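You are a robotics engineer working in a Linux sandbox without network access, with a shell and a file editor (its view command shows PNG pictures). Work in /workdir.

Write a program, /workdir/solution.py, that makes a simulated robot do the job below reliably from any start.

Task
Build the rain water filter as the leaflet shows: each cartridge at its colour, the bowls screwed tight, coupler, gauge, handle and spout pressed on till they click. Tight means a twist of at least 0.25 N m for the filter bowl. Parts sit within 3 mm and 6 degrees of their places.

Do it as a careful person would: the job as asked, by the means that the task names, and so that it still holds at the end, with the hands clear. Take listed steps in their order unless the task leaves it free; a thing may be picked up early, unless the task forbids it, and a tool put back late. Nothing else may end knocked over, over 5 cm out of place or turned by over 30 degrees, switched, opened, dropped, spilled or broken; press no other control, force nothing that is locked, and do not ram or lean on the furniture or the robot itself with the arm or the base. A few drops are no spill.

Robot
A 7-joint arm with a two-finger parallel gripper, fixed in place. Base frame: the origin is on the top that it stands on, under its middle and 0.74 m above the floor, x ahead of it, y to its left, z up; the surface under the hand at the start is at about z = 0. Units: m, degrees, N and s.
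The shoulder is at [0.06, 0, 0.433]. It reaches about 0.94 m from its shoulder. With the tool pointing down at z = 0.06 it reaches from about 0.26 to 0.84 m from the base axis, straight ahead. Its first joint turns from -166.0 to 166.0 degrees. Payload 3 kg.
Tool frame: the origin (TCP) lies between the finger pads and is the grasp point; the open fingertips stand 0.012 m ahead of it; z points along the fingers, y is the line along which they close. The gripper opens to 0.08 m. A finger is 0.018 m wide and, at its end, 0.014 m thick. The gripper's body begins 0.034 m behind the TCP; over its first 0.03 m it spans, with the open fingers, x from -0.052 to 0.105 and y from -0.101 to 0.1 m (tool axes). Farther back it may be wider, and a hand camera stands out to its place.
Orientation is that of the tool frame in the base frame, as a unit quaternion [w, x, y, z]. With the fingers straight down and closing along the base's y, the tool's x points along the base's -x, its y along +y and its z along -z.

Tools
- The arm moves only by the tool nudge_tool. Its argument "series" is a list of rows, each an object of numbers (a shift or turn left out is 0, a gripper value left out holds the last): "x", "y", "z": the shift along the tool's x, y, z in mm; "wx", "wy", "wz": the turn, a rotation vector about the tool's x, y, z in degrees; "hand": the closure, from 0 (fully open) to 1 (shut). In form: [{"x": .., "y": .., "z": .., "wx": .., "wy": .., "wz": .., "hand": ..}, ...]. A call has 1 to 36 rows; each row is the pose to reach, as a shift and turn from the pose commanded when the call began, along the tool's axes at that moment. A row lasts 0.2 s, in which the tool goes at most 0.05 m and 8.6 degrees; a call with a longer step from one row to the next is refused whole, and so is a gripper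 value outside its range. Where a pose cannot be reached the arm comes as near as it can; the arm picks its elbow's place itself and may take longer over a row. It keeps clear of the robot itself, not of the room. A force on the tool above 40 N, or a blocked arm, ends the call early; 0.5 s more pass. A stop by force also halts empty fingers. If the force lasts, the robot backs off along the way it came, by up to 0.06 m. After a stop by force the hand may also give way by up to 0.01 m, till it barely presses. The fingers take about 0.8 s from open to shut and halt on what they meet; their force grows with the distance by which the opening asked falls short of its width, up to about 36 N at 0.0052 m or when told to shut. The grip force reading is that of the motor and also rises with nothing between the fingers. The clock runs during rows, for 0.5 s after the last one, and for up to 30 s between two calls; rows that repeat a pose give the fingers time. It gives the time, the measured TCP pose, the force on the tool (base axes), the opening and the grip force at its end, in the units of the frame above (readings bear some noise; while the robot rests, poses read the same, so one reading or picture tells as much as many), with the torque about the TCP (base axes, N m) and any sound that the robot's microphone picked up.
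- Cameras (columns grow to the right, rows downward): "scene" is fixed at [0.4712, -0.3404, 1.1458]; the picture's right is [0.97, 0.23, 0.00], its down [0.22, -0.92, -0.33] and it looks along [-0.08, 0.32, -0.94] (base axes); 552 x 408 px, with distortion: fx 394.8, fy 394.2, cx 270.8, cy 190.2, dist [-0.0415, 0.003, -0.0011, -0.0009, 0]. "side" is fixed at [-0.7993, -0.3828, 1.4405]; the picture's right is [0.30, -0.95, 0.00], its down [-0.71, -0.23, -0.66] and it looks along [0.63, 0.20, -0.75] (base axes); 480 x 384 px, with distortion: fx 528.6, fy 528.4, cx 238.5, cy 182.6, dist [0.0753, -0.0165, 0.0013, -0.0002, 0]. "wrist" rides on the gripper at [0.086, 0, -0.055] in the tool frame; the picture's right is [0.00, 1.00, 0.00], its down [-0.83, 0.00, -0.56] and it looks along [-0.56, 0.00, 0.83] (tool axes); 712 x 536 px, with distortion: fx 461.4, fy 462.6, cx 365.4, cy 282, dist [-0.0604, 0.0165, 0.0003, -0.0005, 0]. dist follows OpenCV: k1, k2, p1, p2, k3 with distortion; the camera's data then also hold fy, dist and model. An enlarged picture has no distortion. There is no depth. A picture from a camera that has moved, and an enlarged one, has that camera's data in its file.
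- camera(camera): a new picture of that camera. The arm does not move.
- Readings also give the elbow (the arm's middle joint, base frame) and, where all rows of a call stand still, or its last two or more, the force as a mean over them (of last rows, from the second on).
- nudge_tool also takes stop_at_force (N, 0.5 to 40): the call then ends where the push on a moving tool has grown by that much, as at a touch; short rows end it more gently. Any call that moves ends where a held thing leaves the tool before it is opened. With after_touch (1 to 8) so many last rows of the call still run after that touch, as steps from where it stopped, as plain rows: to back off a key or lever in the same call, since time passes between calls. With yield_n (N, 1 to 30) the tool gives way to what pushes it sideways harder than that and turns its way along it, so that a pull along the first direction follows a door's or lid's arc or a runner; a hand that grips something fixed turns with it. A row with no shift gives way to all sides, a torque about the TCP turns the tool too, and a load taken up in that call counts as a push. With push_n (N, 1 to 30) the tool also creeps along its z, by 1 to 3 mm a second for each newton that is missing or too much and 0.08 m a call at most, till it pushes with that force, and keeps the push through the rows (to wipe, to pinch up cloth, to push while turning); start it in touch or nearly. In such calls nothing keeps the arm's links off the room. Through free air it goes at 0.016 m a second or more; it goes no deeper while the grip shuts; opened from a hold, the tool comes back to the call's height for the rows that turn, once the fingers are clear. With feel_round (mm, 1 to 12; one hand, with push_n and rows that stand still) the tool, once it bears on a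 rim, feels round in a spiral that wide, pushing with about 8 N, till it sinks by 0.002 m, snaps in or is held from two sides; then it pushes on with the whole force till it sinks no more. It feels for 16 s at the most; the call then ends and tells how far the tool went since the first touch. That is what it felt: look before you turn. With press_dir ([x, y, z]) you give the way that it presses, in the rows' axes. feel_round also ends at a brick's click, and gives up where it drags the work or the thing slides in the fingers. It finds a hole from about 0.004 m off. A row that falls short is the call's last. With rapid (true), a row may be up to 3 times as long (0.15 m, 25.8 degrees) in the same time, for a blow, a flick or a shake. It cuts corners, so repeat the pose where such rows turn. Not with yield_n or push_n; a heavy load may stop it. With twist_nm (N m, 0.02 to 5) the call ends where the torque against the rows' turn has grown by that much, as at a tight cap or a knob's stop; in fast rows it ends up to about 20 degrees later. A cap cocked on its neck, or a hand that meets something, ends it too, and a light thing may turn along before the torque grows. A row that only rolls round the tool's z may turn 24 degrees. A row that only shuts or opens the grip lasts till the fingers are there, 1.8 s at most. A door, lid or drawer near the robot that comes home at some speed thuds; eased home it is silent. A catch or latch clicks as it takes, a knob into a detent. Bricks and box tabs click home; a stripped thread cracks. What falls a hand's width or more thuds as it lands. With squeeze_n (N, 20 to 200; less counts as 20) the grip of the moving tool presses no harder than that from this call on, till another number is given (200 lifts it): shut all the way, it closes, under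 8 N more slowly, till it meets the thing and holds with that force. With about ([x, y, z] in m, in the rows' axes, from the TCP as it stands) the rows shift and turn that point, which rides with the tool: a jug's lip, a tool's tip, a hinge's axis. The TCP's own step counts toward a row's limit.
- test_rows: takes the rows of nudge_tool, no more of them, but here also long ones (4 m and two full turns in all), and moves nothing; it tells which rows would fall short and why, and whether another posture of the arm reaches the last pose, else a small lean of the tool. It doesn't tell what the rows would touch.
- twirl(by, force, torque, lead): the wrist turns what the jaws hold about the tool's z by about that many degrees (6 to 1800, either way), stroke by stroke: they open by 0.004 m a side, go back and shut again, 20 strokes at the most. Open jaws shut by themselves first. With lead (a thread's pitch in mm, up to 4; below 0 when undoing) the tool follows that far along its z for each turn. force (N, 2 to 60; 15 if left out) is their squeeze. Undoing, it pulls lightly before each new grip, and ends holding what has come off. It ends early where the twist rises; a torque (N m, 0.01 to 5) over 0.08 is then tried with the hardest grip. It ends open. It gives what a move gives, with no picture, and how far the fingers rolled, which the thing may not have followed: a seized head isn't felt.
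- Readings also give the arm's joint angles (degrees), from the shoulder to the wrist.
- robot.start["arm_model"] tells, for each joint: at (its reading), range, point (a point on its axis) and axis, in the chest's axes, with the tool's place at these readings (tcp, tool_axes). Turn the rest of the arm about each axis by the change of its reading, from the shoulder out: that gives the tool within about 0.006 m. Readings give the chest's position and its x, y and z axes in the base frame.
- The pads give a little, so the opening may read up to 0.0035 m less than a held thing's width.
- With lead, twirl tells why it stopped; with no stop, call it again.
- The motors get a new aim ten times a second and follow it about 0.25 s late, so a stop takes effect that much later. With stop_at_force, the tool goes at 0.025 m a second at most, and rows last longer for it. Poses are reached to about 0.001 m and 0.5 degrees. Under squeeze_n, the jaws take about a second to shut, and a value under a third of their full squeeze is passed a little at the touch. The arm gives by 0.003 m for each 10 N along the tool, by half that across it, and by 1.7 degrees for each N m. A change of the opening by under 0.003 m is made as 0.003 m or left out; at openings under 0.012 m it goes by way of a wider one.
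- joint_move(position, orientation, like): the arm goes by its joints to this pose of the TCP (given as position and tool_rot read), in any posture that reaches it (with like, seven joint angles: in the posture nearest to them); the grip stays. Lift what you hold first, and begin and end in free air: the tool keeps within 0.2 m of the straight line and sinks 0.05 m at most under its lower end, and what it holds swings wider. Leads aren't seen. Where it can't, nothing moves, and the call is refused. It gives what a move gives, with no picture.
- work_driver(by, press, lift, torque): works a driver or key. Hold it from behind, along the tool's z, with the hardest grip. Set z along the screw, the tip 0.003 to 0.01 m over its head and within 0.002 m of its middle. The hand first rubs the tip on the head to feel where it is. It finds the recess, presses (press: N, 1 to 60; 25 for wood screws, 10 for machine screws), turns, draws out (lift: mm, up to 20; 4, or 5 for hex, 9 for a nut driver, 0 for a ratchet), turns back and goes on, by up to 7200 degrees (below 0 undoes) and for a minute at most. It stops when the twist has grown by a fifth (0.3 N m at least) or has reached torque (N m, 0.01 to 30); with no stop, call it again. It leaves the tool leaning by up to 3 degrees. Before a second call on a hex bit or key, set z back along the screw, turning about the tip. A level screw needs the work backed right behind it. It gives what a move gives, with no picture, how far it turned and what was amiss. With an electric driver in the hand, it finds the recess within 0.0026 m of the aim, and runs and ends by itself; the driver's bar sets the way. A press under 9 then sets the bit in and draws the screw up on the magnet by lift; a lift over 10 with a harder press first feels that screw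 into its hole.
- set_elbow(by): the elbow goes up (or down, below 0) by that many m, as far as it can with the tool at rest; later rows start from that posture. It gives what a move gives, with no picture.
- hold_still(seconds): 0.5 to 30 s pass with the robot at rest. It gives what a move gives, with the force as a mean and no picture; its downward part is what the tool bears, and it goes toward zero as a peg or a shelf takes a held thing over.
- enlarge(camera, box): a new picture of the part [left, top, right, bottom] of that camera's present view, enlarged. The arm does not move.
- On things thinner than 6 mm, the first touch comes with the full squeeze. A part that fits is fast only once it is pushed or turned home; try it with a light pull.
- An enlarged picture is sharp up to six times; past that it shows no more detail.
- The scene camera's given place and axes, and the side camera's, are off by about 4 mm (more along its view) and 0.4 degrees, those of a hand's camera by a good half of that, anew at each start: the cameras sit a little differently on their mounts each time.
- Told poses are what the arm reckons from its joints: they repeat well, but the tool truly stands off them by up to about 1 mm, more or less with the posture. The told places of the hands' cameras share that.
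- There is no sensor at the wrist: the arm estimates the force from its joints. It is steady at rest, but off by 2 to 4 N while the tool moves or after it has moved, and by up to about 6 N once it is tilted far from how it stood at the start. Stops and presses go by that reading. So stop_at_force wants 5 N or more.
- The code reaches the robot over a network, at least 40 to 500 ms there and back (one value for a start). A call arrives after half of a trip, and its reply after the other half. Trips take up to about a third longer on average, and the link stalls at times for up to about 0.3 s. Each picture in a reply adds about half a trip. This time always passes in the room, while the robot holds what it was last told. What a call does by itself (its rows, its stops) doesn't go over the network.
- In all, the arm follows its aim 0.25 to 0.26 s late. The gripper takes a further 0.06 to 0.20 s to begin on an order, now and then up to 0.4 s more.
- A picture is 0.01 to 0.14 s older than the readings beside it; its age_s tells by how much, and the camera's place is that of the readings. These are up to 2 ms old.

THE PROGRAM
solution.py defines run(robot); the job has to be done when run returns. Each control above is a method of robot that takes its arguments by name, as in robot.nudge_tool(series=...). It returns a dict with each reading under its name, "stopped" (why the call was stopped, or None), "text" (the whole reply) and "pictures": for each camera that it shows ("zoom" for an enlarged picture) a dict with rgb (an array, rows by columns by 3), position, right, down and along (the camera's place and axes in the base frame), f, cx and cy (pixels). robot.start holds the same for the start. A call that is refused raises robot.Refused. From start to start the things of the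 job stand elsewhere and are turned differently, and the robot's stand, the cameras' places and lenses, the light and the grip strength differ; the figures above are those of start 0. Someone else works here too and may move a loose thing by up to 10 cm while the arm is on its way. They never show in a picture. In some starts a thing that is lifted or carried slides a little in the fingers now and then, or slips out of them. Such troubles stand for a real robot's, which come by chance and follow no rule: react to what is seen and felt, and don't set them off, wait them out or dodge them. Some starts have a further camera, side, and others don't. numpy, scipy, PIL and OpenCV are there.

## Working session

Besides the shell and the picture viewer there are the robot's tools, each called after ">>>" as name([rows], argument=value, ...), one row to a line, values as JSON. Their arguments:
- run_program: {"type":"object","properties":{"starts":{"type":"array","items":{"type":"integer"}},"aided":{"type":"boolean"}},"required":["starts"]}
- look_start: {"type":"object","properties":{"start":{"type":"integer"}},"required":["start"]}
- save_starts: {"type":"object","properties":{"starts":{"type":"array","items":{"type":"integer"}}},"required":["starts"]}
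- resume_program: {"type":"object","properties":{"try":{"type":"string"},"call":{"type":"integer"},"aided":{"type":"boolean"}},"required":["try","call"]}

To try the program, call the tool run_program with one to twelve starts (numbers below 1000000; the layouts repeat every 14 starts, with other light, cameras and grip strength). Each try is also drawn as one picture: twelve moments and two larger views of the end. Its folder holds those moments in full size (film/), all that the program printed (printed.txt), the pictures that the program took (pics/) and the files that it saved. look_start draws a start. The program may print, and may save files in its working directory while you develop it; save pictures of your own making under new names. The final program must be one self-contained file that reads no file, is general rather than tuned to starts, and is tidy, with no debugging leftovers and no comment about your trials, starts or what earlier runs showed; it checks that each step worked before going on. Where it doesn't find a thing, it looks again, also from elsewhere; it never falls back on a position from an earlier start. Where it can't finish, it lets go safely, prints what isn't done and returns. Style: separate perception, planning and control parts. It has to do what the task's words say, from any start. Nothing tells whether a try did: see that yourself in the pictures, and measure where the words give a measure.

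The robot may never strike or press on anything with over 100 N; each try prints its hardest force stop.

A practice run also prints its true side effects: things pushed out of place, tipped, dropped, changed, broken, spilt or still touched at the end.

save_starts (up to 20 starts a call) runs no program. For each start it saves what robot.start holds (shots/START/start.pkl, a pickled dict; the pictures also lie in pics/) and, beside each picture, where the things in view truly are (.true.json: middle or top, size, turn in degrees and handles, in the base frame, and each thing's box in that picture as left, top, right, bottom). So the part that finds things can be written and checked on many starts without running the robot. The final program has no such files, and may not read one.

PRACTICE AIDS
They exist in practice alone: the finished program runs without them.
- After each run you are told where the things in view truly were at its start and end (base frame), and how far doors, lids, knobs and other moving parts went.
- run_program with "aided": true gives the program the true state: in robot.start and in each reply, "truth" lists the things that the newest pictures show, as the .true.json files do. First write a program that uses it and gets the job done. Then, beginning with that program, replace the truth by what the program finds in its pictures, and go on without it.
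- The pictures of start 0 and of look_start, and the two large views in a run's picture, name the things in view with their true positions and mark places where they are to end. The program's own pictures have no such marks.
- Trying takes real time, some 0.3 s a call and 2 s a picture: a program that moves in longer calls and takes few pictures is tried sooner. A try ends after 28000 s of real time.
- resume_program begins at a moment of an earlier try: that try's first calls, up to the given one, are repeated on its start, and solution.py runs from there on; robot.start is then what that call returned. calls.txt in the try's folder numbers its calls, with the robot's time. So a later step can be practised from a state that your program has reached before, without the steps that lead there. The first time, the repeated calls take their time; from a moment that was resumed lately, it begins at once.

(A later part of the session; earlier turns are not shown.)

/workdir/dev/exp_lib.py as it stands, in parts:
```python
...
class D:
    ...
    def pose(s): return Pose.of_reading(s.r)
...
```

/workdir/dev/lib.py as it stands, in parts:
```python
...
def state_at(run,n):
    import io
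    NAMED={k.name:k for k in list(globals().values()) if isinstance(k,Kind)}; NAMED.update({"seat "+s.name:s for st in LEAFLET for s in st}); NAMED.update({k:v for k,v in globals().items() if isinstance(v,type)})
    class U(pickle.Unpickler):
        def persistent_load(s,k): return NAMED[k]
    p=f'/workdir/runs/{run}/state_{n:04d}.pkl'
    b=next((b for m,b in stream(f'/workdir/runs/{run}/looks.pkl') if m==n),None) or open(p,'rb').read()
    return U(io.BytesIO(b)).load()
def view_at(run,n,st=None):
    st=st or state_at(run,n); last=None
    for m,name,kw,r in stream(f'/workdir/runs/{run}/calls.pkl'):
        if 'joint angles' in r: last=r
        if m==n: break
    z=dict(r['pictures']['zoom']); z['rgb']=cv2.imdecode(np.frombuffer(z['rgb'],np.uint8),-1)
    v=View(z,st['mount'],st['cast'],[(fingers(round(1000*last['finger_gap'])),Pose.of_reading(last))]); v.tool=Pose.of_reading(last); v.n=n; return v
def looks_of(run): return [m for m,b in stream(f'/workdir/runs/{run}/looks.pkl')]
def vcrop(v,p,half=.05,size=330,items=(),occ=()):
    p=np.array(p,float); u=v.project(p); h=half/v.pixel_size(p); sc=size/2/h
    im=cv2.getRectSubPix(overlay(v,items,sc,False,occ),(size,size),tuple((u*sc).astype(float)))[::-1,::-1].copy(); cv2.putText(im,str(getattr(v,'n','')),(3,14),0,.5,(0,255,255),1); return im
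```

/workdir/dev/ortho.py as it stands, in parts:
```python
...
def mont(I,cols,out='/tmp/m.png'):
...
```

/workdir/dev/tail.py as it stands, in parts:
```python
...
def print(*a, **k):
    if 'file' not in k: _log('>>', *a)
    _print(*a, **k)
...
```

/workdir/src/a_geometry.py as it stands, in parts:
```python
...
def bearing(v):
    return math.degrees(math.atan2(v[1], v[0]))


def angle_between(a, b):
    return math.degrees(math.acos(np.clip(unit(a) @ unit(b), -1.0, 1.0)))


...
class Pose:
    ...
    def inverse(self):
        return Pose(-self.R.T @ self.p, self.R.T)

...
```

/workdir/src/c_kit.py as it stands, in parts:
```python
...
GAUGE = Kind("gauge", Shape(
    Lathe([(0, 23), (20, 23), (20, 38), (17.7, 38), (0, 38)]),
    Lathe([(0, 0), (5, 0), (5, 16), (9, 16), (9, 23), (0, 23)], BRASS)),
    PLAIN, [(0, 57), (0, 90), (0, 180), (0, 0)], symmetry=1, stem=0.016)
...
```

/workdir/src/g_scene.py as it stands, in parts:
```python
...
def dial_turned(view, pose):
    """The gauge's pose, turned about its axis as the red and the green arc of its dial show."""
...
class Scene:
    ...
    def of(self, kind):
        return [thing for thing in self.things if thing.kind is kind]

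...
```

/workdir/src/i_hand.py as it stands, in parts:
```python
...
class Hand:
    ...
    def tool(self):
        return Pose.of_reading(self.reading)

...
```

```bash
cd /workdir && cat src/k_job.py src/g_scene.py
```

```text
class Job(Worker):
    """Surveys the table, and builds the parts in as the leaflet orders."""

    TRIES = 9  # setbacks that one seat may have
    SEEN_HOME = 0.004  # a part that is seen to sit higher than this is not home

    def __init__(self, robot):
        super().__init__(robot)
        self.labels = {}  # the shade of the colour label at each cartridge's seat
        self.begun, self.built = {}, {}  # the parts that are in their seats, and those that are known to be home
        self.felt = set()  # the seats at which the part was felt or heard to go home
        self.setbacks = collections.Counter()

    def sweep(self, radius=0.5, height=0.78, bearings=(-105, -70, -35, 0, 35, 70, 105)):
        """Views straight down from high up, all round the robot's front."""
        views = []
        for angle in sorted(bearings, reverse=self.hand.q[0] > 0):
            out = heading(angle)
            camera = Pose(self.arm.shoulder * (1, 1, 0) + radius * out + height * Z, np.column_stack([np.cross(out, Z), -out, -Z]))
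            posture, cost = self.planner().best_posture([camera @ CAMERA.inverse()])
            with contextlib.suppress(Setback):
                if cost < 2.0:
                    self.go(posture)
                    views.append(self.look())
        return views

    def survey(self):
        self.hand.call("nudge_tool", series=self.hand.rows(self.hand.way([self.hand.tool.shifted(0.12 * Z)], 0.03)))
        views = self.sweep()
        self.cast = colour_cast(views)
        for view in views:
            view.adjust(self.mount, self.cast)
        if not self.scene.find_furniture(views):
            views += self.sweep(0.42, 0.7, (-120, -85, -50, -15, 15, 50, 85, 120))
            if not self.scene.find_furniture(views):
                raise Setback("the manifold, the rack, the block of fittings or the leaflet is not to be seen")
        near = []
        for x in (0.1, -0.1, 0.05, -0.05, 0.0):
            view = self.look_at(self.scene.manifold.pose((x, 0, DECK)), 0.3, near)
            near += [view] if view else []
        self.mount = self.scene.calibrate(near, views)
        self.labels = dict(zip(CARTRIDGE_SEATS, self.scene.label_shades(near)))
        self.scene.find_parts(views + near)
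        self.search()

    def confirm(self):
        """Looks from near by at the parts that far views have left in doubt, and drops those that are not there."""
        for part in [thing for thing in self.scene.things if thing.doubtful]:
            view = self.look_at(part.centre, 0.27) if part.doubtful else None
            for thing in [thing for thing in self.scene.things if view and thing.doubtful]:
                if thing is part or (self.scene.in_sight(view.pose, thing) and view.pixel_size(thing.centre) < 0.0008):
                    self.scene.confirm(view, thing)

    def search_about(self, place, distances):
        views = []
        for distance in distances:
            view = self.look_at(place, distance, views) if self.scene.missing() else None
            if view:
                views.append(view)
                self.scene.refresh(views)
        self.confirm()

    def search(self):
        """Looks for the parts that are missing: about where they were lost, then from high up, then place by place."""
        self.confirm()
        while self.scene.lost_at:
            self.search_about(self.scene.lost_at.pop(), (0.36, 0.42))
        if self.scene.missing():
            self.scene.refresh(self.sweep())
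            self.confirm()
        places = np.array([self.arm.shoulder * (1, 1, 0) + radius * heading(angle)
                           for radius, step in ((0.25, 45), (0.5, 30), (0.75, 22)) for angle in range(-135, 136, step)])
        for place in places[self.scene.on_table(places, 0.0)]:
            self.search_about(place, (0.42,))

    def place_of(self, seat):
        return self.scene.manifold.pose @ seat.pose

    def goal_of(self, seat):
        """The pose in which a part is let go at its seat."""
        return self.place_of(seat).shifted(Z * seat.proud)

    def locator(self, seat, pose):
        """What tells from views where a pose at a seat lies."""
        under = self.built[CARTRIDGE_SEATS[PLUG_SEATS.index(seat)]] if seat.kind is PLUG else self.scene.manifold
        return lambda views: self.scene.correction(views, under, pose.p, self.held) @ pose

    def part_for(self, seat):
        """The loose part for a seat: the cartridge of its colour, or else the one that is nearest."""
        if seat.kind in self.scene.missing():
            self.search()
        loose = [thing for thing in self.scene.of(seat.kind) if not thing.fixed]
        if not loose or (seat.kind is CARTRIDGE and CARTRIDGE in self.scene.missing()):
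            raise Setback("it is not to be found")
        if seat.kind is CARTRIDGE:
            seats = sorted((other for other in self.labels if other not in self.built), key=self.labels.get)
            return sorted(loose, key=lambda thing: thing.shade)[seats.index(seat)]
        if self.held in loose:
            return self.held
        loose.sort(key=lambda thing: np.linalg.norm(thing.centre - self.place_of(seat).p))
        return loose[self.setbacks[seat] // 3 % len(loose)]

    def set_aside(self):
        """Puts the held part on the table."""
        station = self.planner().put_down(self.grasp)
        if station is None:
            raise Setback("there is no way to put it down")
        self.put_down(station)

    def draw_out(self, part, seat):
        """Draws a small part that the hand cannot get at into the open; tells whether there was a way to."""
        capped = [self.built[under] for under, over in zip(CARTRIDGE_SEATS, PLUG_SEATS) if over in self.built]
        rakes = [thing for thing in self.scene.of(CARTRIDGE) if thing not in capped]
        plan = self.planner(part).raking(self.goal_of(seat), rakes)
        if plan:
            rake, transfer = plan
            self.pick(rake, transfer.pick)
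            self.built = {other: thing for other, thing in self.built.items() if thing is not rake}
            self.felt &= {*self.built, *self.begun}
            self.rake(part, transfer.place)
        return bool(plan)

    def clear_pockets(self):
        """Moves the small parts into the open that would be hard to get at by the time of their turn."""
        for seat, before in ((PLUG_SEATS[1], CARTRIDGE_SEATS), (STRAINER_SEAT, BOWL_SEATS)):
            later = self.scene.with_things([Thing(other.kind, self.place_of(other), True) for other in before])
            for part in self.scene.of(seat.kind):
                if Planner(self.arm, later, part, self.shunned).next_transfer(self.goal_of(seat))[1] > 5.5:
                    if self.held:
                        self.set_aside()
                    planner = self.planner(part)
                    transfer = planner.to_table(part.kind.rests[0], 4.0)
                    if transfer:
                        self.pick(part, transfer.pick)
                        self.put_down(transfer.place)
                    else:
                        self.draw_out(part, seat)

    def bring(self, seat):
        """Gets the part for a seat into the fingers, by way of the table if need be; returns the station at the seat."""
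        goal = self.goal_of(seat)
        for _ in range(4):
            part = self.part_for(seat)
            if self.held:
                station = self.held is part and self.planner().reach([self.grasp], part.kind.alike(goal))
                if station and station.cost < 6 and self.setbacks[seat] % 3 < 2:
                    return station
                self.set_aside()
            transfer, _ = self.planner(part).next_transfer(goal)
            if transfer is None:
                if part.kind in (PLUG, STRAINER) and self.draw_out(part, seat):
                    raise Setback("it had to be drawn into the open first")
                raise Setback("the hand cannot get at it")
            self.pick(part, transfer.pick)
            if np.linalg.norm(transfer.place.pose.p - goal.p) < 1e-6:
                return transfer.place
            self.put_down(transfer.place)
        raise Setback("it does not come upright")

    def is_home(self, seat):
        """Whether the part in a seat was felt or heard to go home, and is seen there. It is lost if no view shows it."""
        part, place, views, heights = self.begun[seat], self.place_of(seat), [], []
        for attempt in range(3):
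            view = self.look_at(place(part.kind.shape.centre), 0.22, views) if attempt else self.look()
            views += [view] if view else []
            height = view and self.scene.height_at(view, part, place, seat.depth)
            heights += [] if height is None else [max(height, 0.0)]
            if heights and (min(heights) < self.SEEN_HOME or seat not in self.felt):
                break
        if not heights:
            self.felt.discard(seat)
            self.scene.lose(self.begun.pop(seat), part.centre)
            raise Setback("it is not at its seat")
        part.pose = place.shifted(Z * min(heights))
        return seat in self.felt and min(heights) < self.SEEN_HOME

    def set_in(self, seat):
        """Brings a part to its seat; tells whether that has made it fast, as far as the hand can feel or hear."""
        station = self.bring(seat)
        part, locate = self.held, self.locator(seat, self.goal_of(seat))
        try:
            if seat.kind is SEAL:
                self.hang_seal(station, locate)
                return False
            return self.insert(seat, station, locate) and seat.kind is not BOWL
        finally:
            if self.held is None and part in self.scene.things:
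                part.pose, part.fixed, self.begun[seat] = self.goal_of(seat), True, part

    def make_fast(self, seat):
        """Presses or screws home the part that sits in a seat; tells whether the hand felt or heard it get there."""
        part, place = self.begun[seat], self.place_of(seat)
        planner = self.planner(part)
        if seat.kind is SEAL:
            station = planner.reach(SEAL_PRESSES, SEAL.alike(place))
        elif seat.kind is BOWL:
            station = planner.screwing(place)
        else:
            station = planner.reach([grasp for grasp in grasps(part.kind) if grasp.pitch < 61], part.kind.alike(part.pose))
        if station is None:
            raise Setback("the hand cannot get at it in its seat")
        locate = self.locator(seat, station.pose)
        self.shunned.append(station.posture)
        if seat.kind is SEAL:
            return self.press_seal(seat, station, locate)
        return self.screw(station, locate) if seat.kind is BOWL else self.press_again(seat, part, station, locate)

    def build(self, seat):
        """Builds a part in at a seat. One that will not go home is taken out and set in anew."""
        if seat in self.begun and seat not in self.felt and seat.kind is not SEAL and self.setbacks[seat] % 3 == 2:
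            self.begun.pop(seat).fixed = False
        if seat not in self.begun and self.set_in(seat):
            self.felt.add(seat)
        if not self.is_home(seat):
            if self.held:
                self.set_aside()
            if self.make_fast(seat):
                self.felt.add(seat)
            if not self.is_home(seat):
                raise Setback("it is not yet home")
        self.built[seat] = self.begun.pop(seat)
        self.built[seat].pose = self.place_of(seat)

    def open_seats(self):
        return [seat for step in LEAFLET for seat in step if seat not in self.built]

    def next_seat(self):
        """The seat to do now: in the leaflet's first open step, the bosses near the robot first."""
        step = next(step for step in LEAFLET if any(seat not in self.built for seat in step))
        seats = [seat for seat in step if seat not in self.built]
        if len(step) == len(BOSS_X):
            seats.sort(key=lambda seat: np.linalg.norm((self.place_of(seat).p - self.arm.shoulder)[:2]))
        return min(seats, key=lambda seat: self.setbacks[seat] // 5)

    def attempt(self, name, action, *arguments):
        """Tries a step; after a setback the hand is back in free air."""
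        try:
            action(*arguments)
            return True
        except Setback as setback:
            print(f"{name}: {setback}")
            with contextlib.suppress(Setback):
                self.retreat()
                self.check_hold()
            return False

    def work(self):
        if not self.labels:
            if not any(self.attempt("survey", self.survey) for _ in range(3)):
                return
            any(self.attempt("clearing", self.clear_pockets) for _ in range(4))
        while self.open_seats():
            seat = self.next_seat()
            if self.attempt(seat.name, self.build, seat):
                self.shunned.clear()
            else:
                self.setbacks[seat] += 1
                if self.setbacks[seat] >= self.TRIES:
                    break

    def finish(self):
        """Puts down what is still held, leaves the hand clear, and tells what is not done."""
        for _ in range(3):
            if self.held:
                self.attempt("putting down", self.set_aside)
        self.attempt("withdrawing", self.retreat)
        undone = [seat.name for seat in self.open_seats()]
        print("Not done: " + ", ".join(undone) if undone else "The filter is built.")


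def run(robot):
    job = Job(robot)
    try:
        job.work()
    finally:
        job.finish()
def brightness(view, points):
    """The log brightness of those points that a view shows."""
    rows, columns, _ = view.cells(view.project(points[view.visible(points)]))
    return np.log(view.rgb[rows, columns].mean(-1) + 8.0)


def dial_turned(view, pose):
    """The gauge's pose, turned about its axis as the red and the green arc of its dial show."""
    out = circle(1.0, 0.02)
    ring = np.concatenate([out * radius + 0.038 * Z for radius in np.arange(0.010, 0.016, 0.0005)])
    rows, columns, _ = view.cells(view.project(pose(ring)))
    green = view.tints()[rows, columns, 1] - view.cast[1]
    arc = bearing(unit(np.clip(green, 0.05, 0.15) @ ring - 0.05 * ring.sum(0)))
    return pose @ Pose(R=turn(Z, arc - GREEN_ARC))


def fit_held(view, part, tool):
    """Where a part sits in the fingers: it may have slid along the pads, and turned about the line between them."""
    twist = 0.7 if part.kind.round else 2.5
    fits = []
    for slide, swing, tries in ((0.0015, 2.0, 500), (0.006, 10.0, 4000)):
        spread = doubt((slide, 0.0005, slide), (twist, swing, twist))
        fits.append(EdgeFitter([view], part.kind.shape, part.pose, spread, tool).run(tries))
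        if fits[0].support > 0.55:
            break
    return fits[-1] if fits[-1].support > fits[0].support + 0.08 else fits[0]


class Scene:
    """What is known of the table and of the things on it."""

    FURNITURE = {MANIFOLD: DECK, HOLDER: HOLDER_TOP, RACK: 0.01, BOARD: 0.002}
    SURE, LIKELY = 0.5, 0.38  # shares of edges that are met

    def __init__(self):
        self.things, self.table = [Thing(STAND, Pose(), fixed=True)], None
        self.lost_at, self.random = [], np.random.default_rng(0)

    def of(self, kind):
        return [thing for thing in self.things if thing.kind is kind]

    @property
    def manifold(self):
        return self.of(MANIFOLD)[0]

    def missing(self):
        return [kind for kind, count in PARTS.items() if len(self.of(kind)) < count]

    def lose(self, part, place):
        self.things.remove(part)
        self.lost_at.append(place)

    def with_things(self, more):
        scene = copy.copy(self)
        scene.things = self.things + more
        return scene

    def covers(self, views, but=()):
        return [Cover(view, [thing for thing in self.things if thing not in but], self.table) for view in views]

    def screens(self, point, but=()):
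        """The bodies that may hide something at a point."""
        return [thing.body for thing in self.things if thing not in but
                and np.linalg.norm(thing.centre - point) < thing.kind.shape.size + 0.15]

    def on_table(self, points, slack):
        """Which points lie over the table, clear of its edge and near enough to matter."""
        local = (points - self.table.mean(0)) @ unit(self.table[[1, 3]] - self.table[0]).T
        return (np.abs(local) < TABLE_TOP[2, :2] - 0.01 + slack).all(1) & (np.hypot(*points.T[:2]) < 1.1)

    def level(self, points):
        """The height of the top that things at these points would rest on."""
        heights = np.zeros(len(points))
        for kind, top in ((RACK, RACK_TOP), (HOLDER, HOLDER_TOP), (MANIFOLD, DECK)):
            for thing in self.of(kind):
                heights[(np.abs(thing.pose.inverse()(points)) < kind.shape.bounds[1])[:, :2].all(1)] = top
        return heights

    def holes(self, kind):
        """The upright poses that the block of fittings offers a part."""
        return [holder.pose @ Pose((HOLDER_PITCH * x, HOLDER_PITCH * y, HOLDER_TOP - kind.stem), turn(Z, yaw))
                for holder in self.of(HOLDER) for x, y in itertools.product((-1, 0, 1), repeat=2)
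                for yaw in range(0, 1 if kind.round else 360, 15)]

    def find_furniture(self, views):
        """Finds the table and the big things, and brings the views into line with them."""
        if self.table is None:
            self.table = Plan(self.covers(views), 0.0).table_corners()
        self.things = [thing for thing in self.things if thing.fixed or thing.kind in PARTS]
        for kind, height in self.FURNITURE.items():
            if not self.of(kind):
                score, pose = Plan(self.covers(views), height).match(kind)
                spread = doubt(np.array([0.025, 0.025, 0]) * kind.shape.size, (0, 0, 2))
                fit = max((EdgeFitter(views, kind.shape, pose @ Pose(R=turn(Z, yaw)), spread).run(800)
                           for yaw in (0, 180)), key=lambda fit: fit.support)
                if score > 0.3 and fit.support > 0.25:
                    self.things.append(Thing(kind, fit.pose))
        fit_mount(views, [thing for thing in self.things if thing.kind in self.FURNITURE], doubt(0, (0.01, 0.2, 0.2)))
        return all(map(self.of, self.FURNITURE))

    def candidates(self, views, kind, allowed, known=(), keep=12):
        """Fits of a kind that the views suggest, the best first. Known things are those that are looked for anew."""
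        seeds = self.holes(kind) + [thing.pose for thing in known]
        seeds = [pose for pose in seeds if allowed(pose(kind.shape.centre)[None], 0.0)[0]]
        search = PaintSearch(kind, self.covers(views, known), self.random)
        poses = [pose for score, pose in search.run(allowed, self.level, seeds, keep) if score > 0.25]
        for centre in [pose(kind.shape.centre) for pose in poses if kind is PLUG]:
            if all(pose.axis[2] < 0.99 or np.linalg.norm(pose(kind.shape.centre) - centre) > 0.01 for pose in poses):
                poses.append(search.polish(Pose([*centre[:2], *self.level(centre[None])]))[1])
        fits = [self.fit_resting(views, kind, pose, known) for pose in poses]
        return sorted((fit for fit in fits if fit.support > self.LIKELY), key=lambda fit: -(
            fit.support + 0.5 * search.score(fit.pose)[0] + 0.1 * (fit.pose.axis[2] > 0.99)))

    def fit_resting(self, views, kind, pose, known=(), tries=200):
        spread = doubt((0.002, 0.002, 0.0005), (0.5, 0.5, 4) if abs(pose.axis[2]) < 0.99 else (0, 0, 4 * (not kind.round)))
        return EdgeFitter(views, kind.shape, pose, spread, screens=self.screens(pose.p, known)).run(tries)

    def overlaps(self, kind, pose, but=()):
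        points = pose(kind.shape.points(kind.shape.size / 6))
        return any((shape.distance(other.inverse()(points)) < -0.003).mean() > 0.03 or
                   (shape is kind.shape and np.linalg.norm(other(shape.centre) - pose(shape.centre)) < 0.02)
                   for shape, other in self.screens(pose.p, but) if shape is not HOLDER.shape)

    def find_parts(self, views):
        """Adds the missing parts that the views show: first the plain cases, then the doubtful ones."""
        for least in (self.SURE, self.SURE, self.LIKELY):
            for kind in self.missing():
                for fit in self.candidates(views, kind, self.on_table):
                    if kind in self.missing() and fit.support > least and not self.overlaps(kind, fit.pose):
                        self.things.append(Thing(kind, fit.pose))
                        self.things[-1].doubtful = fit.support < self.SURE + 0.05 or kind is CARTRIDGE
                        self.study(views, self.things[-1])

    def study(self, views, thing):
        """Notes what a part's shape does not tell: a cartridge's shade, and how the gauge's dial is turned."""
        if thing.kind is CARTRIDGE:
            thing.shade = self.shade(views, thing)
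        if thing.kind is GAUGE:
            for view in sorted(views, key=lambda view: -view.pixel_size(thing.centre)):
                if self.shows(view, thing) and unit(view.pose.p - thing.centre) @ thing.pose.axis > 0.3:
                    thing.pose = dial_turned(view, thing.pose)

    def shows(self, view, thing):
        """Whether most of a thing would be in a view."""
        points = thing.pose(thing.kind.shape.points(thing.kind.shape.size / 4))
        return view.visible(points, self.screens(thing.centre, [thing])).mean() > 0.5

    def in_sight(self, camera, thing):
        """Whether a thing lies near the middle of the picture of a camera at a pose."""
        return angle_between(camera.axis, thing.centre - camera.p) < 24

    def find_again(self, views, part, thorough):
        """The pose of a part near where it was, or None. A thorough look also tries its other rests."""
        kind, centre = part.kind, part.centre
        fit = self.fit_resting(views, kind, part.pose, [part])
        if thorough or fit.support < self.LIKELY:
            fits = [other for other in self.candidates(views, kind, lambda points, slack: np.linalg.norm(
                points - centre, axis=1) < 0.03 + slack, [part], 6) if not self.overlaps(kind, other.pose, [part])]
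            if fits and fits[0].support > fit.support + 0.05:
                fit = fits[0]
        if fit.support < self.LIKELY:
            return None
        found = Thing(kind, kind.nearest(fit.pose, part.pose) if kind.round and kind is not GAUGE else fit.pose)
        if kind is GAUGE:
            found.pose = Pose(fit.pose.p, turn_onto(part.pose.axis, fit.pose.axis) @ part.pose.R)
            self.with_things([]).study(views, found)
        return found.pose

    def confirm(self, view, part):
        """Keeps or drops a doubtful part by a near view of its place."""
        if self.shows(view, part):
            pose, part.doubtful = self.find_again([view], part, True), False
            if pose is None:
                self.things.remove(part)
            else:
                part.pose = pose
                self.study([view], part)

    def refresh(self, views):
        """Drops the loose parts that the views show to be gone, and adds those that they show anew."""
        for thing in [thing for thing in self.things if thing.kind in PARTS and not thing.fixed]:
            showing = [view for view in views if self.shows(view, thing)]
            if showing and self.fit_resting(showing, thing.kind, thing.pose, [thing]).support < 0.3:
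                self.things.remove(thing)
        self.find_parts(views)

    def calibrate(self, near, far):
        """The camera's mount, from near views of the furniture; all views and the furniture are set right with it."""
        mount, furniture = Pose(), [thing for thing in self.things if thing.kind in self.FURNITURE]
        for view in near + far:
            view.adjust(mount, view.cast)
        self.manifold.pose = EdgeFitter(near, *self.manifold.body, doubt((0.004, 0.004, 0), (0, 0, 0.7))).run().pose
        mount = fit_mount(near, [self.manifold], doubt(0.003, 0.4))
        for view in near + far:
            view.adjust(mount, view.cast)
        for thing in furniture:
            if thing is not self.manifold:
                thing.pose = EdgeFitter(near + far, *thing.body, doubt((0.004, 0.004, 0), (0, 0, 1.5))).run().pose
        self.manifold.fixed = True
        return mount

    def correction(self, views, thing, point, held=None):
        """The small move that takes a fixed thing, about a point, to where near views show it."""
        spread = doubt((0.001, 0.001, 0.0005), 0.15 if thing.kind is MANIFOLD else (0.7, 0.7, 0))
        screens = [other.body for other in self.things if other not in (thing, held) and other.fixed and other.kind in PARTS]
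        fit = EdgeFitter(views, *thing.body, spread, Pose(point), screens).run(400)
        return fit.pose @ thing.pose.inverse() if fit.support > 0.25 else Pose()

    def height_at(self, view, part, place, depth):
        """How far above its place a view shows a part to sit, or None if it is not there."""
        place = self.correction([view], self.manifold, place.p) @ place
        screens = [(shape, pose.shifted(-0.0015 * Z)) for shape, pose in self.screens(place.p, [part])]
        spread = doubt((0.0005, 0.0005, 0.002), (1.0, 1.0, 0 if part.kind.round else 3))
        fits = [EdgeFitter([view], part.kind.shape, place.shifted(Z * height), spread, screens=screens, least_seen=0.25).run(300)
                for height in steps(0, depth, 0.006)]
        heights = [float((fit.pose(part.kind.shape.centre) - place(part.kind.shape.centre))[2]) for fit in fits]
        support, height = max(((fit.support, height) for fit, height in zip(fits, heights)),
                              key=lambda pair: pair[0] - 4 * abs(pair[1]))
        return height if support > self.LIKELY else None

    def shade(self, views, thing):
        """How bright the side of a cartridge is, against the table about it."""
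        points, normals, _ = thing.kind.shape.surface(0.004)
        side = normals[:, :2] @ np.ones(2) != 0
        side &= (points * normals).sum(1) > 0.015
        points, normals = thing.pose(points[side]), normals[side] @ thing.pose.R.T
        shades = []
        for view in views:
            own = brightness(view, points[(unit(view.pose.p - points) * normals).sum(1) > 0.15])
            table = np.log(view.rgb[view.paints[TABLE] > 150].mean(-1) + 8.0)
            if len(own) and len(table):
                shades += list(own - np.median(table))
        return np.median(shades) if shades else 0.0

    def label_shades(self, views):
        """How bright the colour label at each boss is, against the deck beside it."""
        patch = np.array([(x, y, DECK) for x in steps(-0.016, 0.016, 0.004) for y in (-0.002, 0.0, 0.002)])
        shades = []
        for x in BOSS_X:
            pairs = [[brightness(view, self.manifold.pose(patch + (x + shift, LABEL_Y, 0))) for shift in (0, 0.047)]
                     for view in views]
            shades.append(np.median([np.median(label) - np.median(deck) for label, deck in pairs if len(label) and len(deck)]))
        return shades
```

```bash
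cd /workdir && cat src/e_fit.py src/d_view.py dev/lib.py dev/build.py dev/ed.py
```

```text
class Fit:
    """A fitted pose and the share of its edges that the pictures bear out."""

    def __init__(self, pose, support):
        self.pose, self.support = pose, support


class Sighting:
    """How far the edges in a view lie from those of a shape at some pose (metres, at the shape)."""

    FAINT = 0.02  # edge strength that counts half

    def __init__(self, view, shape, pose, screens, window):
        self.points, pixels, normals = view.outline(shape, pose, screens)
        scale = view.pixel_size(pose(shape.centre))
        sigma = max(window / scale, 0.8)
        reach = int(2.5 * sigma) + 2
        profile = view.edge_profiles(pixels, normals, reach)
        middle = profile[:, 1:-1]
        peak = (middle >= profile[:, :-2]) & (middle > profile[:, 2:])
        merit = peak * middle / (middle + 3 * self.FAINT) * np.exp(-0.5 * (np.arange(1 - reach, reach) / sigma) ** 2)
        rows, pick = np.arange(len(pixels)), merit.argmax(1) + 1
        before, top, after = (profile[rows, pick + k] for k in (-1, 0, 1))
        fraction = np.clip(0.5 * (after - before) / np.maximum(2 * top - before - after, 1e-6), -0.5, 0.5)
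        self.miss, self.sigma = (pick - reach + fraction) * scale, sigma * scale
        self.strength = (merit.max(1) > 0) * top ** 2 / (top ** 2 + self.FAINT ** 2)
        self.slope = np.column_stack([((view.project(self.points + 1e-4 * way) - pixels) * normals).sum(1)
                                      for way in np.eye(3)]) * scale / 1e-4

    def jacobian(self, frame):
        """How the edges move for shifts along, and turns about, the axes of a frame."""
        return np.hstack([self.slope @ frame.R, np.cross(self.points - frame.p, self.slope) @ frame.R])

    def trust(self, moved):
        return self.strength * np.exp(-0.5 * ((self.miss - moved) / self.sigma) ** 2)


def doubt(shifts, turns):
    """Six spreads, from those of three shifts and of three turns in degrees. Zero holds one fast."""
    return np.concatenate([np.broadcast_to(shifts, 3), np.radians(np.broadcast_to(turns, 3))]) + 1e-9


def best_step(sightings, jacobians, offset, spread):
    """The robust least-squares step that meets the edges, for an offset that has a known spread."""
    step = np.zeros(len(offset))
    for _ in range(4):
        information, pull = np.eye(len(offset)), -offset / spread
        for sighting, jacobian in zip(sightings, jacobians):
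            weight = sighting.trust(jacobian @ step) * min(1.0, 60 / max(len(jacobian), 1)) / (0.6 * sighting.sigma) ** 2
            scaled = jacobian * spread
            information += scaled.T @ (scaled * weight[:, None])
            pull += scaled.T @ (sighting.miss * weight)
        step = np.linalg.solve(information, pull) * spread
    return step


def moved(pose, frame, offset):
    """A pose after three shifts along, and three turns (radians) about, the axes of a frame."""
    return pose.turned(Rotation.from_rotvec(frame.R @ offset[3:]).as_matrix(), frame.p).shifted(frame.R @ offset[:3])


class EdgeFitter:
    """Moves a shape till its edges lie on those of some views.

    The spread is the doubt of the first guess, in a frame: by default the base's axes at the shape's middle.
    The screens are (shape, pose) pairs that may hide it; with less than a share of it seen, its support drops.
    """

    def __init__(self, views, shape, guess, spread, frame=None, screens=(), least_seen=0.6):
        self.shape, self.guess, self.spread, self.screens, self.least_seen = shape, guess, spread, screens, least_seen
        self.frame = frame or Pose(guess(shape.centre))
        self.views = [view for view in views if view.contains(view.project(guess(shape.corners))).any()
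                      or view.contains(view.project(guess(shape.centre)))]

    def search(self, tries):
        """The offset, within the spread, at which the most edges are met: a shrinking random search."""
        random = np.random.default_rng(0)
        best, width = np.zeros(6), 1.6 * self.spread
        for blur in (0.0012, 0.0008, 0.0005):
            pose = moved(self.guess, self.frame, best)
            offsets = np.vstack([np.zeros(6), random.uniform(-1.3, 1.3, (tries, 6)) * width])
            turns = Rotation.from_rotvec(offsets[:, 3:] @ self.frame.R.T).as_matrix()
            pivot = self.frame(best[:3])
            score = -0.006 * (((best + offsets) / self.spread) ** 2)[:, self.spread > 1e-8].sum(1)
            for view in self.views:
                points, _, normals = view.outline(self.shape, pose, self.screens)
                if len(points) < 8:
                    continue
                some = random.permutation(len(points))[:250]
                shifted = (points[some] - pivot) @ turns.transpose(0, 2, 1) + self.frame(best[:3] + offsets[:, None, :3])
                strength = view.edge_strength(view.project(shifted), normals[some], blur / view.pixel_size(pose.p))
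                score += (strength / (strength + Sighting.FAINT)).mean(1) / len(self.views)
            best, width = best + offsets[score.argmax()], width * 0.33
        return best

    def refine(self, offset, windows=(0.0008, 0.0005, 0.0003, 0.0002)):
        for window in windows:
            pose = moved(self.guess, self.frame, offset)
            sightings = [Sighting(view, self.shape, pose, self.screens, window) for view in self.views]
            count = sum(len(sighting.miss) for sighting in sightings)
            if count < 12:
                return Fit(pose, 0.0)
            jacobians = [sighting.jacobian(Pose(self.frame(offset[:3]), self.frame.R)) for sighting in sightings]
            step = best_step(sightings, jacobians, offset, self.spread)
            offset = offset + step
        met = sum(sighting.trust(jacobian @ step).sum() for sighting, jacobian in zip(sightings, jacobians))
        unscreened = sum(len(view.outline(self.shape, pose)[0]) for view in self.views) if self.screens else 0
        return Fit(moved(self.guess, self.frame, offset), met / (max(count, self.least_seen * unscreened) + 6))

    def run(self, tries=1500):
        """The better of a fit from the guess and one from a search about it."""
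        fits = [self.refine(np.zeros(6))] + ([self.refine(self.search(tries))] if tries else [])
        return max(fits, key=lambda fit: fit.support)


def fit_mount(views, things, spread):
    """Corrects the views' cameras alike, together with some things that stand level; returns the correction."""
    spread = np.concatenate([spread] + [doubt((0.005, 0.005, 0), (0, 0, 2))] * len(things))
    offset, cameras, guesses = np.zeros(len(spread)), [view.pose for view in views], [thing.pose for thing in things]
    for window in (0.004, 0.003, 0.002, 0.0015, 0.001, 0.0007, 0.0005, 0.0003, 0.0002):
        sightings, jacobians = [], []
        for view, (index, thing) in itertools.product(views, enumerate(things, 1)):
            screens = [other.body for other in things if other is not thing]
            sightings.append(Sighting(view, *thing.body, screens, window))
            jacobians.append(np.zeros((len(sightings[-1].miss), len(spread))))
            jacobians[-1][:, :6] = -sightings[-1].jacobian(view.pose)
            jacobians[-1][:, 6 * index:6 * index + 6] = sightings[-1].jacobian(Pose(thing.pose.p))
        offset += best_step(sightings, jacobians, offset, spread)
        correction = moved(Pose(), Pose(), offset[:6])
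        for view, camera in zip(views, cameras):
            view.pose = camera @ correction
        for thing, guess, own in zip(things, guesses, offset[6:].reshape(-1, 6)):
            thing.pose = moved(guess, Pose(guess.p), own)
    return correction


# ======================================================================================
# Perception: pictures, finding things by their colours and fitting them to their edges
# ======================================================================================

class View:
    """An undistorted picture with its camera. The mount corrects the camera's told place."""

    # How warm (red against blue) and how green each paint looks under neutral light.
    TINTS = {PLAIN: (0.02, 0.0), GLASS: (-0.24, 0.0), BLUE: (-0.85, -0.06), GREEN: (-0.2, 0.3), RED: (0.85, -0.2),
             BRASS: (1.05, 0.2), WOOD: (0.56, 0.06), TABLE: (0.42, -0.01)}

    def __init__(self, picture, mount=None, cast=(0.05, -0.005), hand=()):
        self.rgb = np.asarray(picture["rgb"], np.uint8)
        axes = np.column_stack([picture["right"], picture["down"], picture["along"]])
        self.told = Pose(picture["position"], Rotation.from_matrix(axes).as_matrix())
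        self.focal = np.array([picture["f"], picture.get("fy", picture["f"])])
        self.middle = np.array([picture["cx"], picture["cy"]])
        self.size = np.array(self.rgb.shape[1::-1])
        self.hand = list(hand)  # (shape, pose) of the fingers
        self.adjust(mount or Pose(), cast)

    def adjust(self, mount, cast):
        self.pose, self.cast = self.told @ mount, np.array(cast)
        self._paints, self._gradients = None, {}

    def project(self, points):
        local = (points - self.pose.p) @ self.pose.R
        return local[..., :2] / np.maximum(local[..., 2:], 0.01) * self.focal + self.middle

    def contains(self, pixels, border=0.0):
        return ((pixels >= border) & (pixels <= self.size - 1 - border)).all(-1)

    def rays(self, pixels):
        return np.column_stack([(pixels - self.middle) / self.focal, np.ones(len(pixels))]) @ self.pose.R.T

    def at_height(self, pixels, z):
        """Where the rays of these pixels meet a level plane."""
        rays = self.rays(pixels)
        return self.pose.p + rays * ((z - self.pose.p[2]) / np.minimum(rays[:, 2], -1e-3))[:, None]

    def pixel_size(self, point):
        return np.linalg.norm(point - self.pose.p) / self.focal[0]

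    def cells(self, pixels):
        """Rows and columns of pixels, and which of them lie in the picture."""
        column, row = np.moveaxis(np.clip(pixels + 0.5, 0, self.size - 1).astype(np.int32), -1, 0)
        return row, column, self.contains(pixels)

    def tints(self):
        red, green, blue = np.moveaxis(np.log(cv2.GaussianBlur(self.rgb.astype(np.float32), (0, 0), 0.7) + 8), -1, 0)
        return np.dstack([red - blue, green - (red + blue) / 2])

    @property
    def paints(self):
        """For each paint, how likely it is at each pixel (0 to 255)."""
        if self._paints is None:
            warm, green = np.moveaxis(self.tints() - self.cast.astype(np.float32), -1, 0)
            fit = np.array([-((warm - w) / 0.14) ** 2 - ((green - g) / 0.045) ** 2
                            for w, g in map(self.TINTS.get, range(len(self.TINTS)))])
            odds = np.exp(fit - fit.max(0))
            self._paints = (255 * odds / odds.sum(0)).astype(np.uint8)
        return self._paints

    def visible(self, points, screens=()):
        """Which points are in the picture and not behind the fingers or another (shape, pose)."""
        seen = self.contains(self.project(points), 4)
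        for shape, pose in [*self.hand, *screens]:
            back = pose.inverse()
            seen[seen] = ~shape.hides(back(points[seen]), back(self.pose.p), 0.001)
        return seen

    def outline(self, shape, pose, screens=()):
        """The edge points of a shape that this view shows, their pixels, and their normals in the picture."""
        eye, scale = pose.inverse()(self.pose.p), self.pixel_size(pose(shape.centre))
        points, tangents = shape.edges(eye, max(5 * scale, min(shape.size / 40, 0.002)))
        keep = self.visible(pose(points), screens)
        keep[keep] = ~shape.hides(points[keep], eye)
        points, tangents = pose(points[keep]), tangents[keep] @ pose.R.T
        pixels = self.project(points)
        along = self.project(points + scale * tangents) - pixels
        keep = np.linalg.norm(along, axis=1) > 0.15
        return points[keep], pixels[keep], unit(along[keep])[:, ::-1] * [1, -1]

    def tone(self):
        return np.sqrt(cv2.GaussianBlur(self.rgb.astype(np.float32), (0, 0), 0.7) / 255 + 0.02)

    def edge_profiles(self, pixels, normals, reach):
        """Edge strength across each edge point, for offsets from -reach to reach pixels."""
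        if len(pixels) == 0:
            return np.zeros((0, 2 * reach + 1))
        offsets = np.arange(-reach - 1, reach + 2)
        line = pixels[:, None] + offsets[:, None] * normals[:, None]
        tangents = normals[:, None, ::-1] * [1, -1]
        tone = sum(cv2.remap(self.tone, (line + side * tangents).astype(np.float32), None,
                             cv2.INTER_LINEAR, borderMode=cv2.BORDER_REPLICATE) for side in (-1.5, 0, 1.5)) / 3
        step = tone[:, 2:] - tone[:, :-2]
        grey = step.mean(-1, keepdims=True)
        return np.sqrt(grey[..., 0] ** 2 + 2 * ((step - grey) ** 2).sum(-1))

    def edge_strength(self, pixels, normals, blur):
        """Strength of edges with the given normals within about blur pixels of the pixels (h, n, 2)."""
        blur = max(round(blur * 2) / 2, 0.5)
        if blur not in self._gradients:
            dx, dy = (cv2.Sobel(self.tone, cv2.CV_32F, *order) / 4 for order in ((1, 0), (0, 1)))
            dx, dy = (1.4 * d - 0.85 * d.mean(-1, keepdims=True) for d in (dx, dy))
            tensor = np.dstack([(dx * dx - dy * dy).sum(-1), 2 * (dx * dy).sum(-1)])
            tensor /= np.sqrt(np.linalg.norm(tensor, axis=-1, keepdims=True)) + 0.01
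            self._gradients[blur] = cv2.GaussianBlur(tensor, (0, 0), blur) * np.sqrt(max(blur, 1))
        tensor = cv2.remap(self._gradients[blur], pixels.astype(np.float32), None, cv2.INTER_LINEAR)
        nx, ny = normals.T
        return np.maximum(tensor[..., 0] * (nx * nx - ny * ny) + tensor[..., 1] * 2 * nx * ny, 0)


import pickle,glob,time,json,sys
for _f in sorted(glob.glob('/workdir/src/*.py'))+['/workdir/dev/ortho.py']: exec(compile(open(_f).read(),_f,'exec'))
np.set_printoptions(suppress=True,linewidth=200,precision=4)
def undistorted(p):
    if 'dist' not in p or not np.any(p['dist']): return p
    K=np.array([[p['f'],0,p['cx']],[0,p.get('fy',p['f']),p['cy']],[0,0,1]]); q=dict(p); q['rgb']=cv2.undistort(p['rgb'],K,np.array(p['dist'],float)); q.pop('dist'); return q
def truth_of(i):
    T={}
    for f in glob.glob(f'/workdir/shots/{i}/pics/*.true.json'):
        for t in json.load(open(f))['things']: T[(t['name'],tuple(t['centre']))]=t
    return list(T.values())
PAL=np.array([(200,200,200),(255,220,150),(255,60,0),(0,200,0),(0,0,255),(0,220,255),(60,140,200),(30,40,70)],float)
def paint_pic(v): return (np.einsum('khw,kc->hwc',v.paints/255.,PAL)).astype(np.uint8)
def sweep_of(i):
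    d=glob.glob(f'/workdir/runs/0[12][09]_start{14+i}/calls.pkl')[0]; C=pickle.load(open(d,'rb')); out=[]; last=None
    for n,kw,r in C:
        if n=='enlarge':
            if kw['camera']=='wrist': out.append((r['pictures']['zoom'],last))
        else: last=r
    return out
def sweep_views(i,**kw): return [View(p,hand=[(fingers(80),Pose.of_reading(r)),(HAND_BODY,Pose.of_reading(r))][:1],**kw) for p,r in sweep_of(i)]
HAND_BODY=None
KINDS={k.name:k for k in globals().copy().values() if isinstance(k,Kind)}
def furn(i):
    cast,tab,T=pickle.load(open('/tmp/furn.pkl','rb'))[i]
    return sweep_views(i,cast=cast),tab,[Thing(KINDS[n],Pose(p,R)) for n,p,R in T]
def furn2(i):
    cast,tab,T,m=pickle.load(open('/tmp/furn2.pkl','rb'))[i]
    return sweep_views(i,cast=cast,mount=Pose(*m)),tab,[Thing(KINDS[n],Pose(p,R)) for n,p,R in T]
def crops(V,p,half=.08,size=260,items=(),n=3):
    out=[]
    for v in sorted(V,key=lambda v:np.linalg.norm(v.project(p)-v.size/2)):
        u=v.project(p)
        if not v.contains(u) or not v.visible(p[None])[0]: continue
        h=half/v.pixel_size(p); sc=size/2/h; im=overlay(v,items,sc,False)
        out.append(cv2.getRectSubPix(im,(size,size),tuple((u*sc).astype(float)))[::-1,::-1])
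    return out[:n]
def scene_of(i):
    tab,T=pickle.load(open(f'/workdir/dev/scene{i}.pkl','rb')); S=Scene(); S.table=tab; S.things=[Thing(KINDS[n],Pose(p,R),n in('stand','manifold')) for n,p,R in T]; return S
TNAMES={'seal':'bowl seal','cartridge':'cartridge','plug':'plug','strainer':'strainer','bowl':'filter bowl','coupler':'coupler','gauge':'gauge','handle':'handle','spout':'spout'}
def true_scene(i):
    S=scene_of(i); TR=truth_of(i); old=S.things[5:]; S.things=S.things[:5]
    for k in PARTS:
        for t in [x for x in TR if x['name'].endswith(TNAMES[k.name])]:
            c=np.array(t['centre']); R=turn(Z,t['yaw'])
            if t['tilt']>5:
                o=min([x for x in old if x.kind is k],key=lambda x:np.linalg.norm(x.centre-c)); a=o.pose.axis*(1 if abs(angle_between(o.pose.axis,Z)-t['tilt'])<10 else -1)
                rest=min(k.rests,key=lambda r:abs(angle_between(r.axis,Z)-t['tilt'])); P=Pose(R=turn(Z,bearing(a)))@rest; P=P.shifted((c-P(k.shape.centre))*[1,1,0])
            else: P=Pose([c[0],c[1],t['foot_top_z'][0]],R)
            if k is not SPOUT: S.things.append(Thing(k,P)); S.things[-1].name=t['name']
        if len(S.of(k))<PARTS[k] and k is not SPOUT: S.things+=[x for x in old if x.kind is k]
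    for t in S.things[:5]: t.pose.p[2]=0
    g=S.of(GAUGE)[0].pose; H=Pose([*g.p[:2],0],g.R); S.of(HOLDER)[0].pose=H; S.things.append(Thing(SPOUT,H@Pose([.062,.062,.007])))
    return S
def seats_of(M):
    out=[(SEAL,M@Pose([x,0,.04])) for x in BOSS_X]+[(CARTRIDGE,M@Pose([x,0,.058])) for x in BOSS_X]+[(PLUG,M@Pose([x,0,.138])) for x in BOSS_X]+[(BOWL,M@Pose([x,0,.045])) for x in BOSS_X]
    return out+[(STRAINER,M@Pose([*INLET,.062])),(COUPLER,M@Pose([*INLET,.05])),(GAUGE,M@Pose([*GAUGE_PORT,.042],turn(Z,180))),(SPOUT,M@Pose([*SPOUT_PORT,.044],turn(Z,90))),(HANDLE,M@Pose([*TAP_STEM,.052]))]
def stream(path):
    f=open(path,'rb')
    while True:
        try: yield pickle.load(f)
        except EOFError: return
def pic_of(run,n):
    for m,name,kw,r in stream(f'/workdir/runs/{run}/calls.pkl'):
        if m==n:
            z=dict(r['pictures']['zoom']); z['rgb']=cv2.imdecode(np.frombuffer(z['rgb'],np.uint8),-1); return z
def crop_at(run,n,p,half=.05,size=400,items=()):
    v=View(pic_of(run,n),Pose(),(0.05,-0.005)); p=np.array(p,float); u=v.project(p); h=half/v.pixel_size(p); sc=size/2/h
    im=cv2.getRectSubPix(overlay(v,items,sc,False),(size,size),tuple((u*sc).astype(float)))[::-1,::-1].copy(); cv2.putText(im,str(n),(3,14),0,.5,(0,255,255),1); return im
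def state_at(run,n):
    import io
    NAMED={k.name:k for k in list(globals().values()) if isinstance(k,Kind)}; NAMED.update({"seat "+s.name:s for st in LEAFLET for s in st}); NAMED.update({k:v for k,v in globals().items() if isinstance(v,type)})
    class U(pickle.Unpickler):
        def persistent_load(s,k): return NAMED[k]
    p=f'/workdir/runs/{run}/state_{n:04d}.pkl'
    b=next((b for m,b in stream(f'/workdir/runs/{run}/looks.pkl') if m==n),None) or open(p,'rb').read()
    return U(io.BytesIO(b)).load()
def view_at(run,n,st=None):
    st=st or state_at(run,n); last=None
    for m,name,kw,r in stream(f'/workdir/runs/{run}/calls.pkl'):
        if 'joint angles' in r: last=r
        if m==n: break
    z=dict(r['pictures']['zoom']); z['rgb']=cv2.imdecode(np.frombuffer(z['rgb'],np.uint8),-1)
    v=View(z,st['mount'],st['cast'],[(fingers(round(1000*last['finger_gap'])),Pose.of_reading(last))]); v.tool=Pose.of_reading(last); v.n=n; return v
def looks_of(run): return [m for m,b in stream(f'/workdir/runs/{run}/looks.pkl')]
def vcrop(v,p,half=.05,size=330,items=(),occ=()):
    p=np.array(p,float); u=v.project(p); h=half/v.pixel_size(p); sc=size/2/h
    im=cv2.getRectSubPix(overlay(v,items,sc,False,occ),(size,size),tuple((u*sc).astype(float)))[::-1,::-1].copy(); cv2.putText(im,str(getattr(v,'n','')),(3,14),0,.5,(0,255,255),1); return im
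"""build.py final | dev [until=NAME] [resume=runs/X/state_N.pkl] [extra=file]"""
import pickle,sys,glob,base64,re
o=dict(a.split('=',1) for a in sys.argv[2:]); s=''.join(open(f).read().rstrip('\n')+'\n\n\n' for f in sorted(glob.glob('/workdir/src/*.py'))).rstrip('\n')+'\n'
if sys.argv[1]=='dev':
    r=(int(re.search(r'state_(\d+)',o['resume']).group(1)),base64.b64encode(open(o['resume'],'rb').read()).decode(),base64.b64encode(pickle.dumps({k:v for k,v in pickle.load(open('/workdir/shots/5/start.pkl','rb')).items() if k in('arm_model','chest position')})).decode()) if 'resume' in o else None
    s+=open('/workdir/dev/tail.py').read()+'UNTIL=%r\nRESUME=%r\n'%(o.get('until'),r)+(open(o['extra']).read() if 'extra' in o else '')
open('/workdir/solution.py','w').write(s); compile(s,'s','exec')
def sub(f,a,b,n=1):
    f='/workdir/src/'+[x for x in __import__('os').listdir('/workdir/src') if x.startswith(f)][0] if '/' not in f else f
    s=open(f).read(); assert s.count(a)>=1,(f,a); open(f,'w').write(s.replace(a,b,n))
def between(f,a,b,new):
    f='/workdir/src/'+[x for x in __import__('os').listdir('/workdir/src') if x.startswith(f)][0] if '/' not in f else f
    s=open(f).read(); i=s.index(a); j=s.index(b,i+1) if b else len(s); open(f,'w').write(s[:i]+new+s[j:])
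```

```bash
cd /workdir && ls runs/028_start5 | head -40 && cat > /tmp/g1.py <<'E'
exec(open('/workdir/dev/lib.py').read())
run='028_start5'
L=[n for n in looks_of(run) if 680<=n<=775]
print(L)
ims=[]
for n in L:
    st=state_at(run,n); v=view_at(run,n,st); g=st['scene'].of(GAUGE)[0]
    P=g.pose
    if st['held'] is g: P=v.tool@st['grasp'].pose.inverse()
    P2=dial_turned(v,P)
    print(n,st['held'] is g,P.p,round(bearing(P.R[:,0]),1),'dial',round(bearing(P2.R[:,0]),1),'tilt',round(angle_between(P.axis,Z),1))
    ims.append(vcrop(v,P(0.03*Z),half=.03,size=300))
mont(ims,5)
E
OMP_NUM_THREADS=1 python /tmp/g1.py; grep -n "def mont" -A8 dev/ortho.py; grep -i gauge runs/028_start5/log.txt
```

```text
calls.pkl
calls.txt
film
film.png
log.txt
looks.pkl
pics
printed.txt
solution.py
state_0561.pkl
state_0639.pkl
state_0661.pkl
state_0680.pkl
state_0713.pkl
state_0775.pkl
state_0805.pkl
state_0834.pkl
state_0844.pkl
state_0857.pkl
state_0867.pkl
state_0893.pkl
[680, 686, 688, 698, 700, 702, 713, 720, 722, 737, 739, 747, 749, 760, 762, 775]
680 False [ 0.1205 -0.2476  0.0096] -137.6 dial -6.4 tilt 0.0
686 False [ 0.1205 -0.2476  0.0096] -137.6 dial -140.1 tilt 0.0
688 False [ 0.1205 -0.2476  0.0096] -137.6 dial -91.3 tilt 0.0
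698 False [ 0.1205 -0.2476  0.0096] -137.6 dial -6.4 tilt 0.0
700 False [ 0.1205 -0.2476  0.0096] -137.6 dial -6.4 tilt 0.0
702 False [ 0.1205 -0.2476  0.0096] -137.6 dial -6.4 tilt 0.0
713 False [ 0.1205 -0.2476  0.0096] -137.6 dial -6.4 tilt 0.0
720 False [ 0.1205 -0.2476  0.0096] -137.6 dial -133.2 tilt 0.0
722 False [ 0.1192 -0.2463  0.0098] -137.6 dial -148.4 tilt 0.0
737 True [ 0.2295 -0.4702  0.1289] -80.1 dial -89.0 tilt 0.1
739 True [ 0.2307 -0.4697  0.0153] -79.8 dial -87.8 tilt 0.4
747 False [ 0.23 -0.47  0.  ] -80.0 dial -94.1 tilt 0.0
749 False [ 0.2312 -0.4711  0.001 ] -80.0 dial -85.4 tilt 0.0
760 True [0.4863 0.2208 0.1287] -134.9 dial -163.1 tilt 0.2
762 True [0.4863 0.2219 0.0651] -134.9 dial -167.2 tilt 0.1
775 False [0.486  0.2214 0.042 ] -134.9 dial -143.9 tilt 0.0
16:def mont(I,cols,out='/tmp/m.png'):
17-    rows=[I[i:i+cols] for i in range(0,len(I),cols)]
18-    H=[max(i.shape[0] for i in r) for r in rows]; W=max(sum(i.shape[1]+3 for i in r) for r in rows)
19-    M=np.zeros((sum(H)+3*len(H),W,3),np.uint8); y=0
20-    for r,h in zip(rows,H):
21-        x=0
22-        for i in r: M[y:y+i.shape[0],x:x+i.shape[1]]=i; x+=i.shape[1]+3
23-        y+=h+3
24-    cv2.imwrite(out,M)
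 713  269 ===== gauge
 720  275 study gauge [ 119. -246.   29.] doubt False shade 0.00
 720  275 find_again gauge [ 119.2 -246.3    9.8] d [-1.3  1.3  0.2] tilt 0
 722  278 study gauge [ 119. -246.   28.] doubt False shade 0.00
 722  278 find_again gauge [ 119.1 -246.4    9.3] d [-0.  -0.1 -0.5] tilt 0
 737  300 fit_held gauge 0.60 d [-0.1  0.8  0.1] [ 0.  -0.3  0. ]
 739  305 fit_held gauge 0.61 d [ 0.1 -0.7 -0. ] [ 0.1  0.  -0. ]
 747  317 study gauge [ 231. -471.   20.] doubt False shade 0.00
 747  317 find_again gauge [ 231.2 -471.1    1. ] d [ 1.2 -1.1  1. ] tilt 0
 749  320 study gauge [ 231. -471.   19.] doubt False shade 0.00
 749  320 find_again gauge [ 231.  -471.2    0.1] d [-0.2 -0.1 -0.9] tilt 0
 760  339 fit_held gauge 0.65 d [-1.  -0.3  0.1] [ 0.1 -0.5 -0. ]
 762  344 fit_held gauge 0.63 d [ 0.1 -0.1 -0.2] [ 0. -0.  0.]
 775  365 height_at gauge 0.5
```

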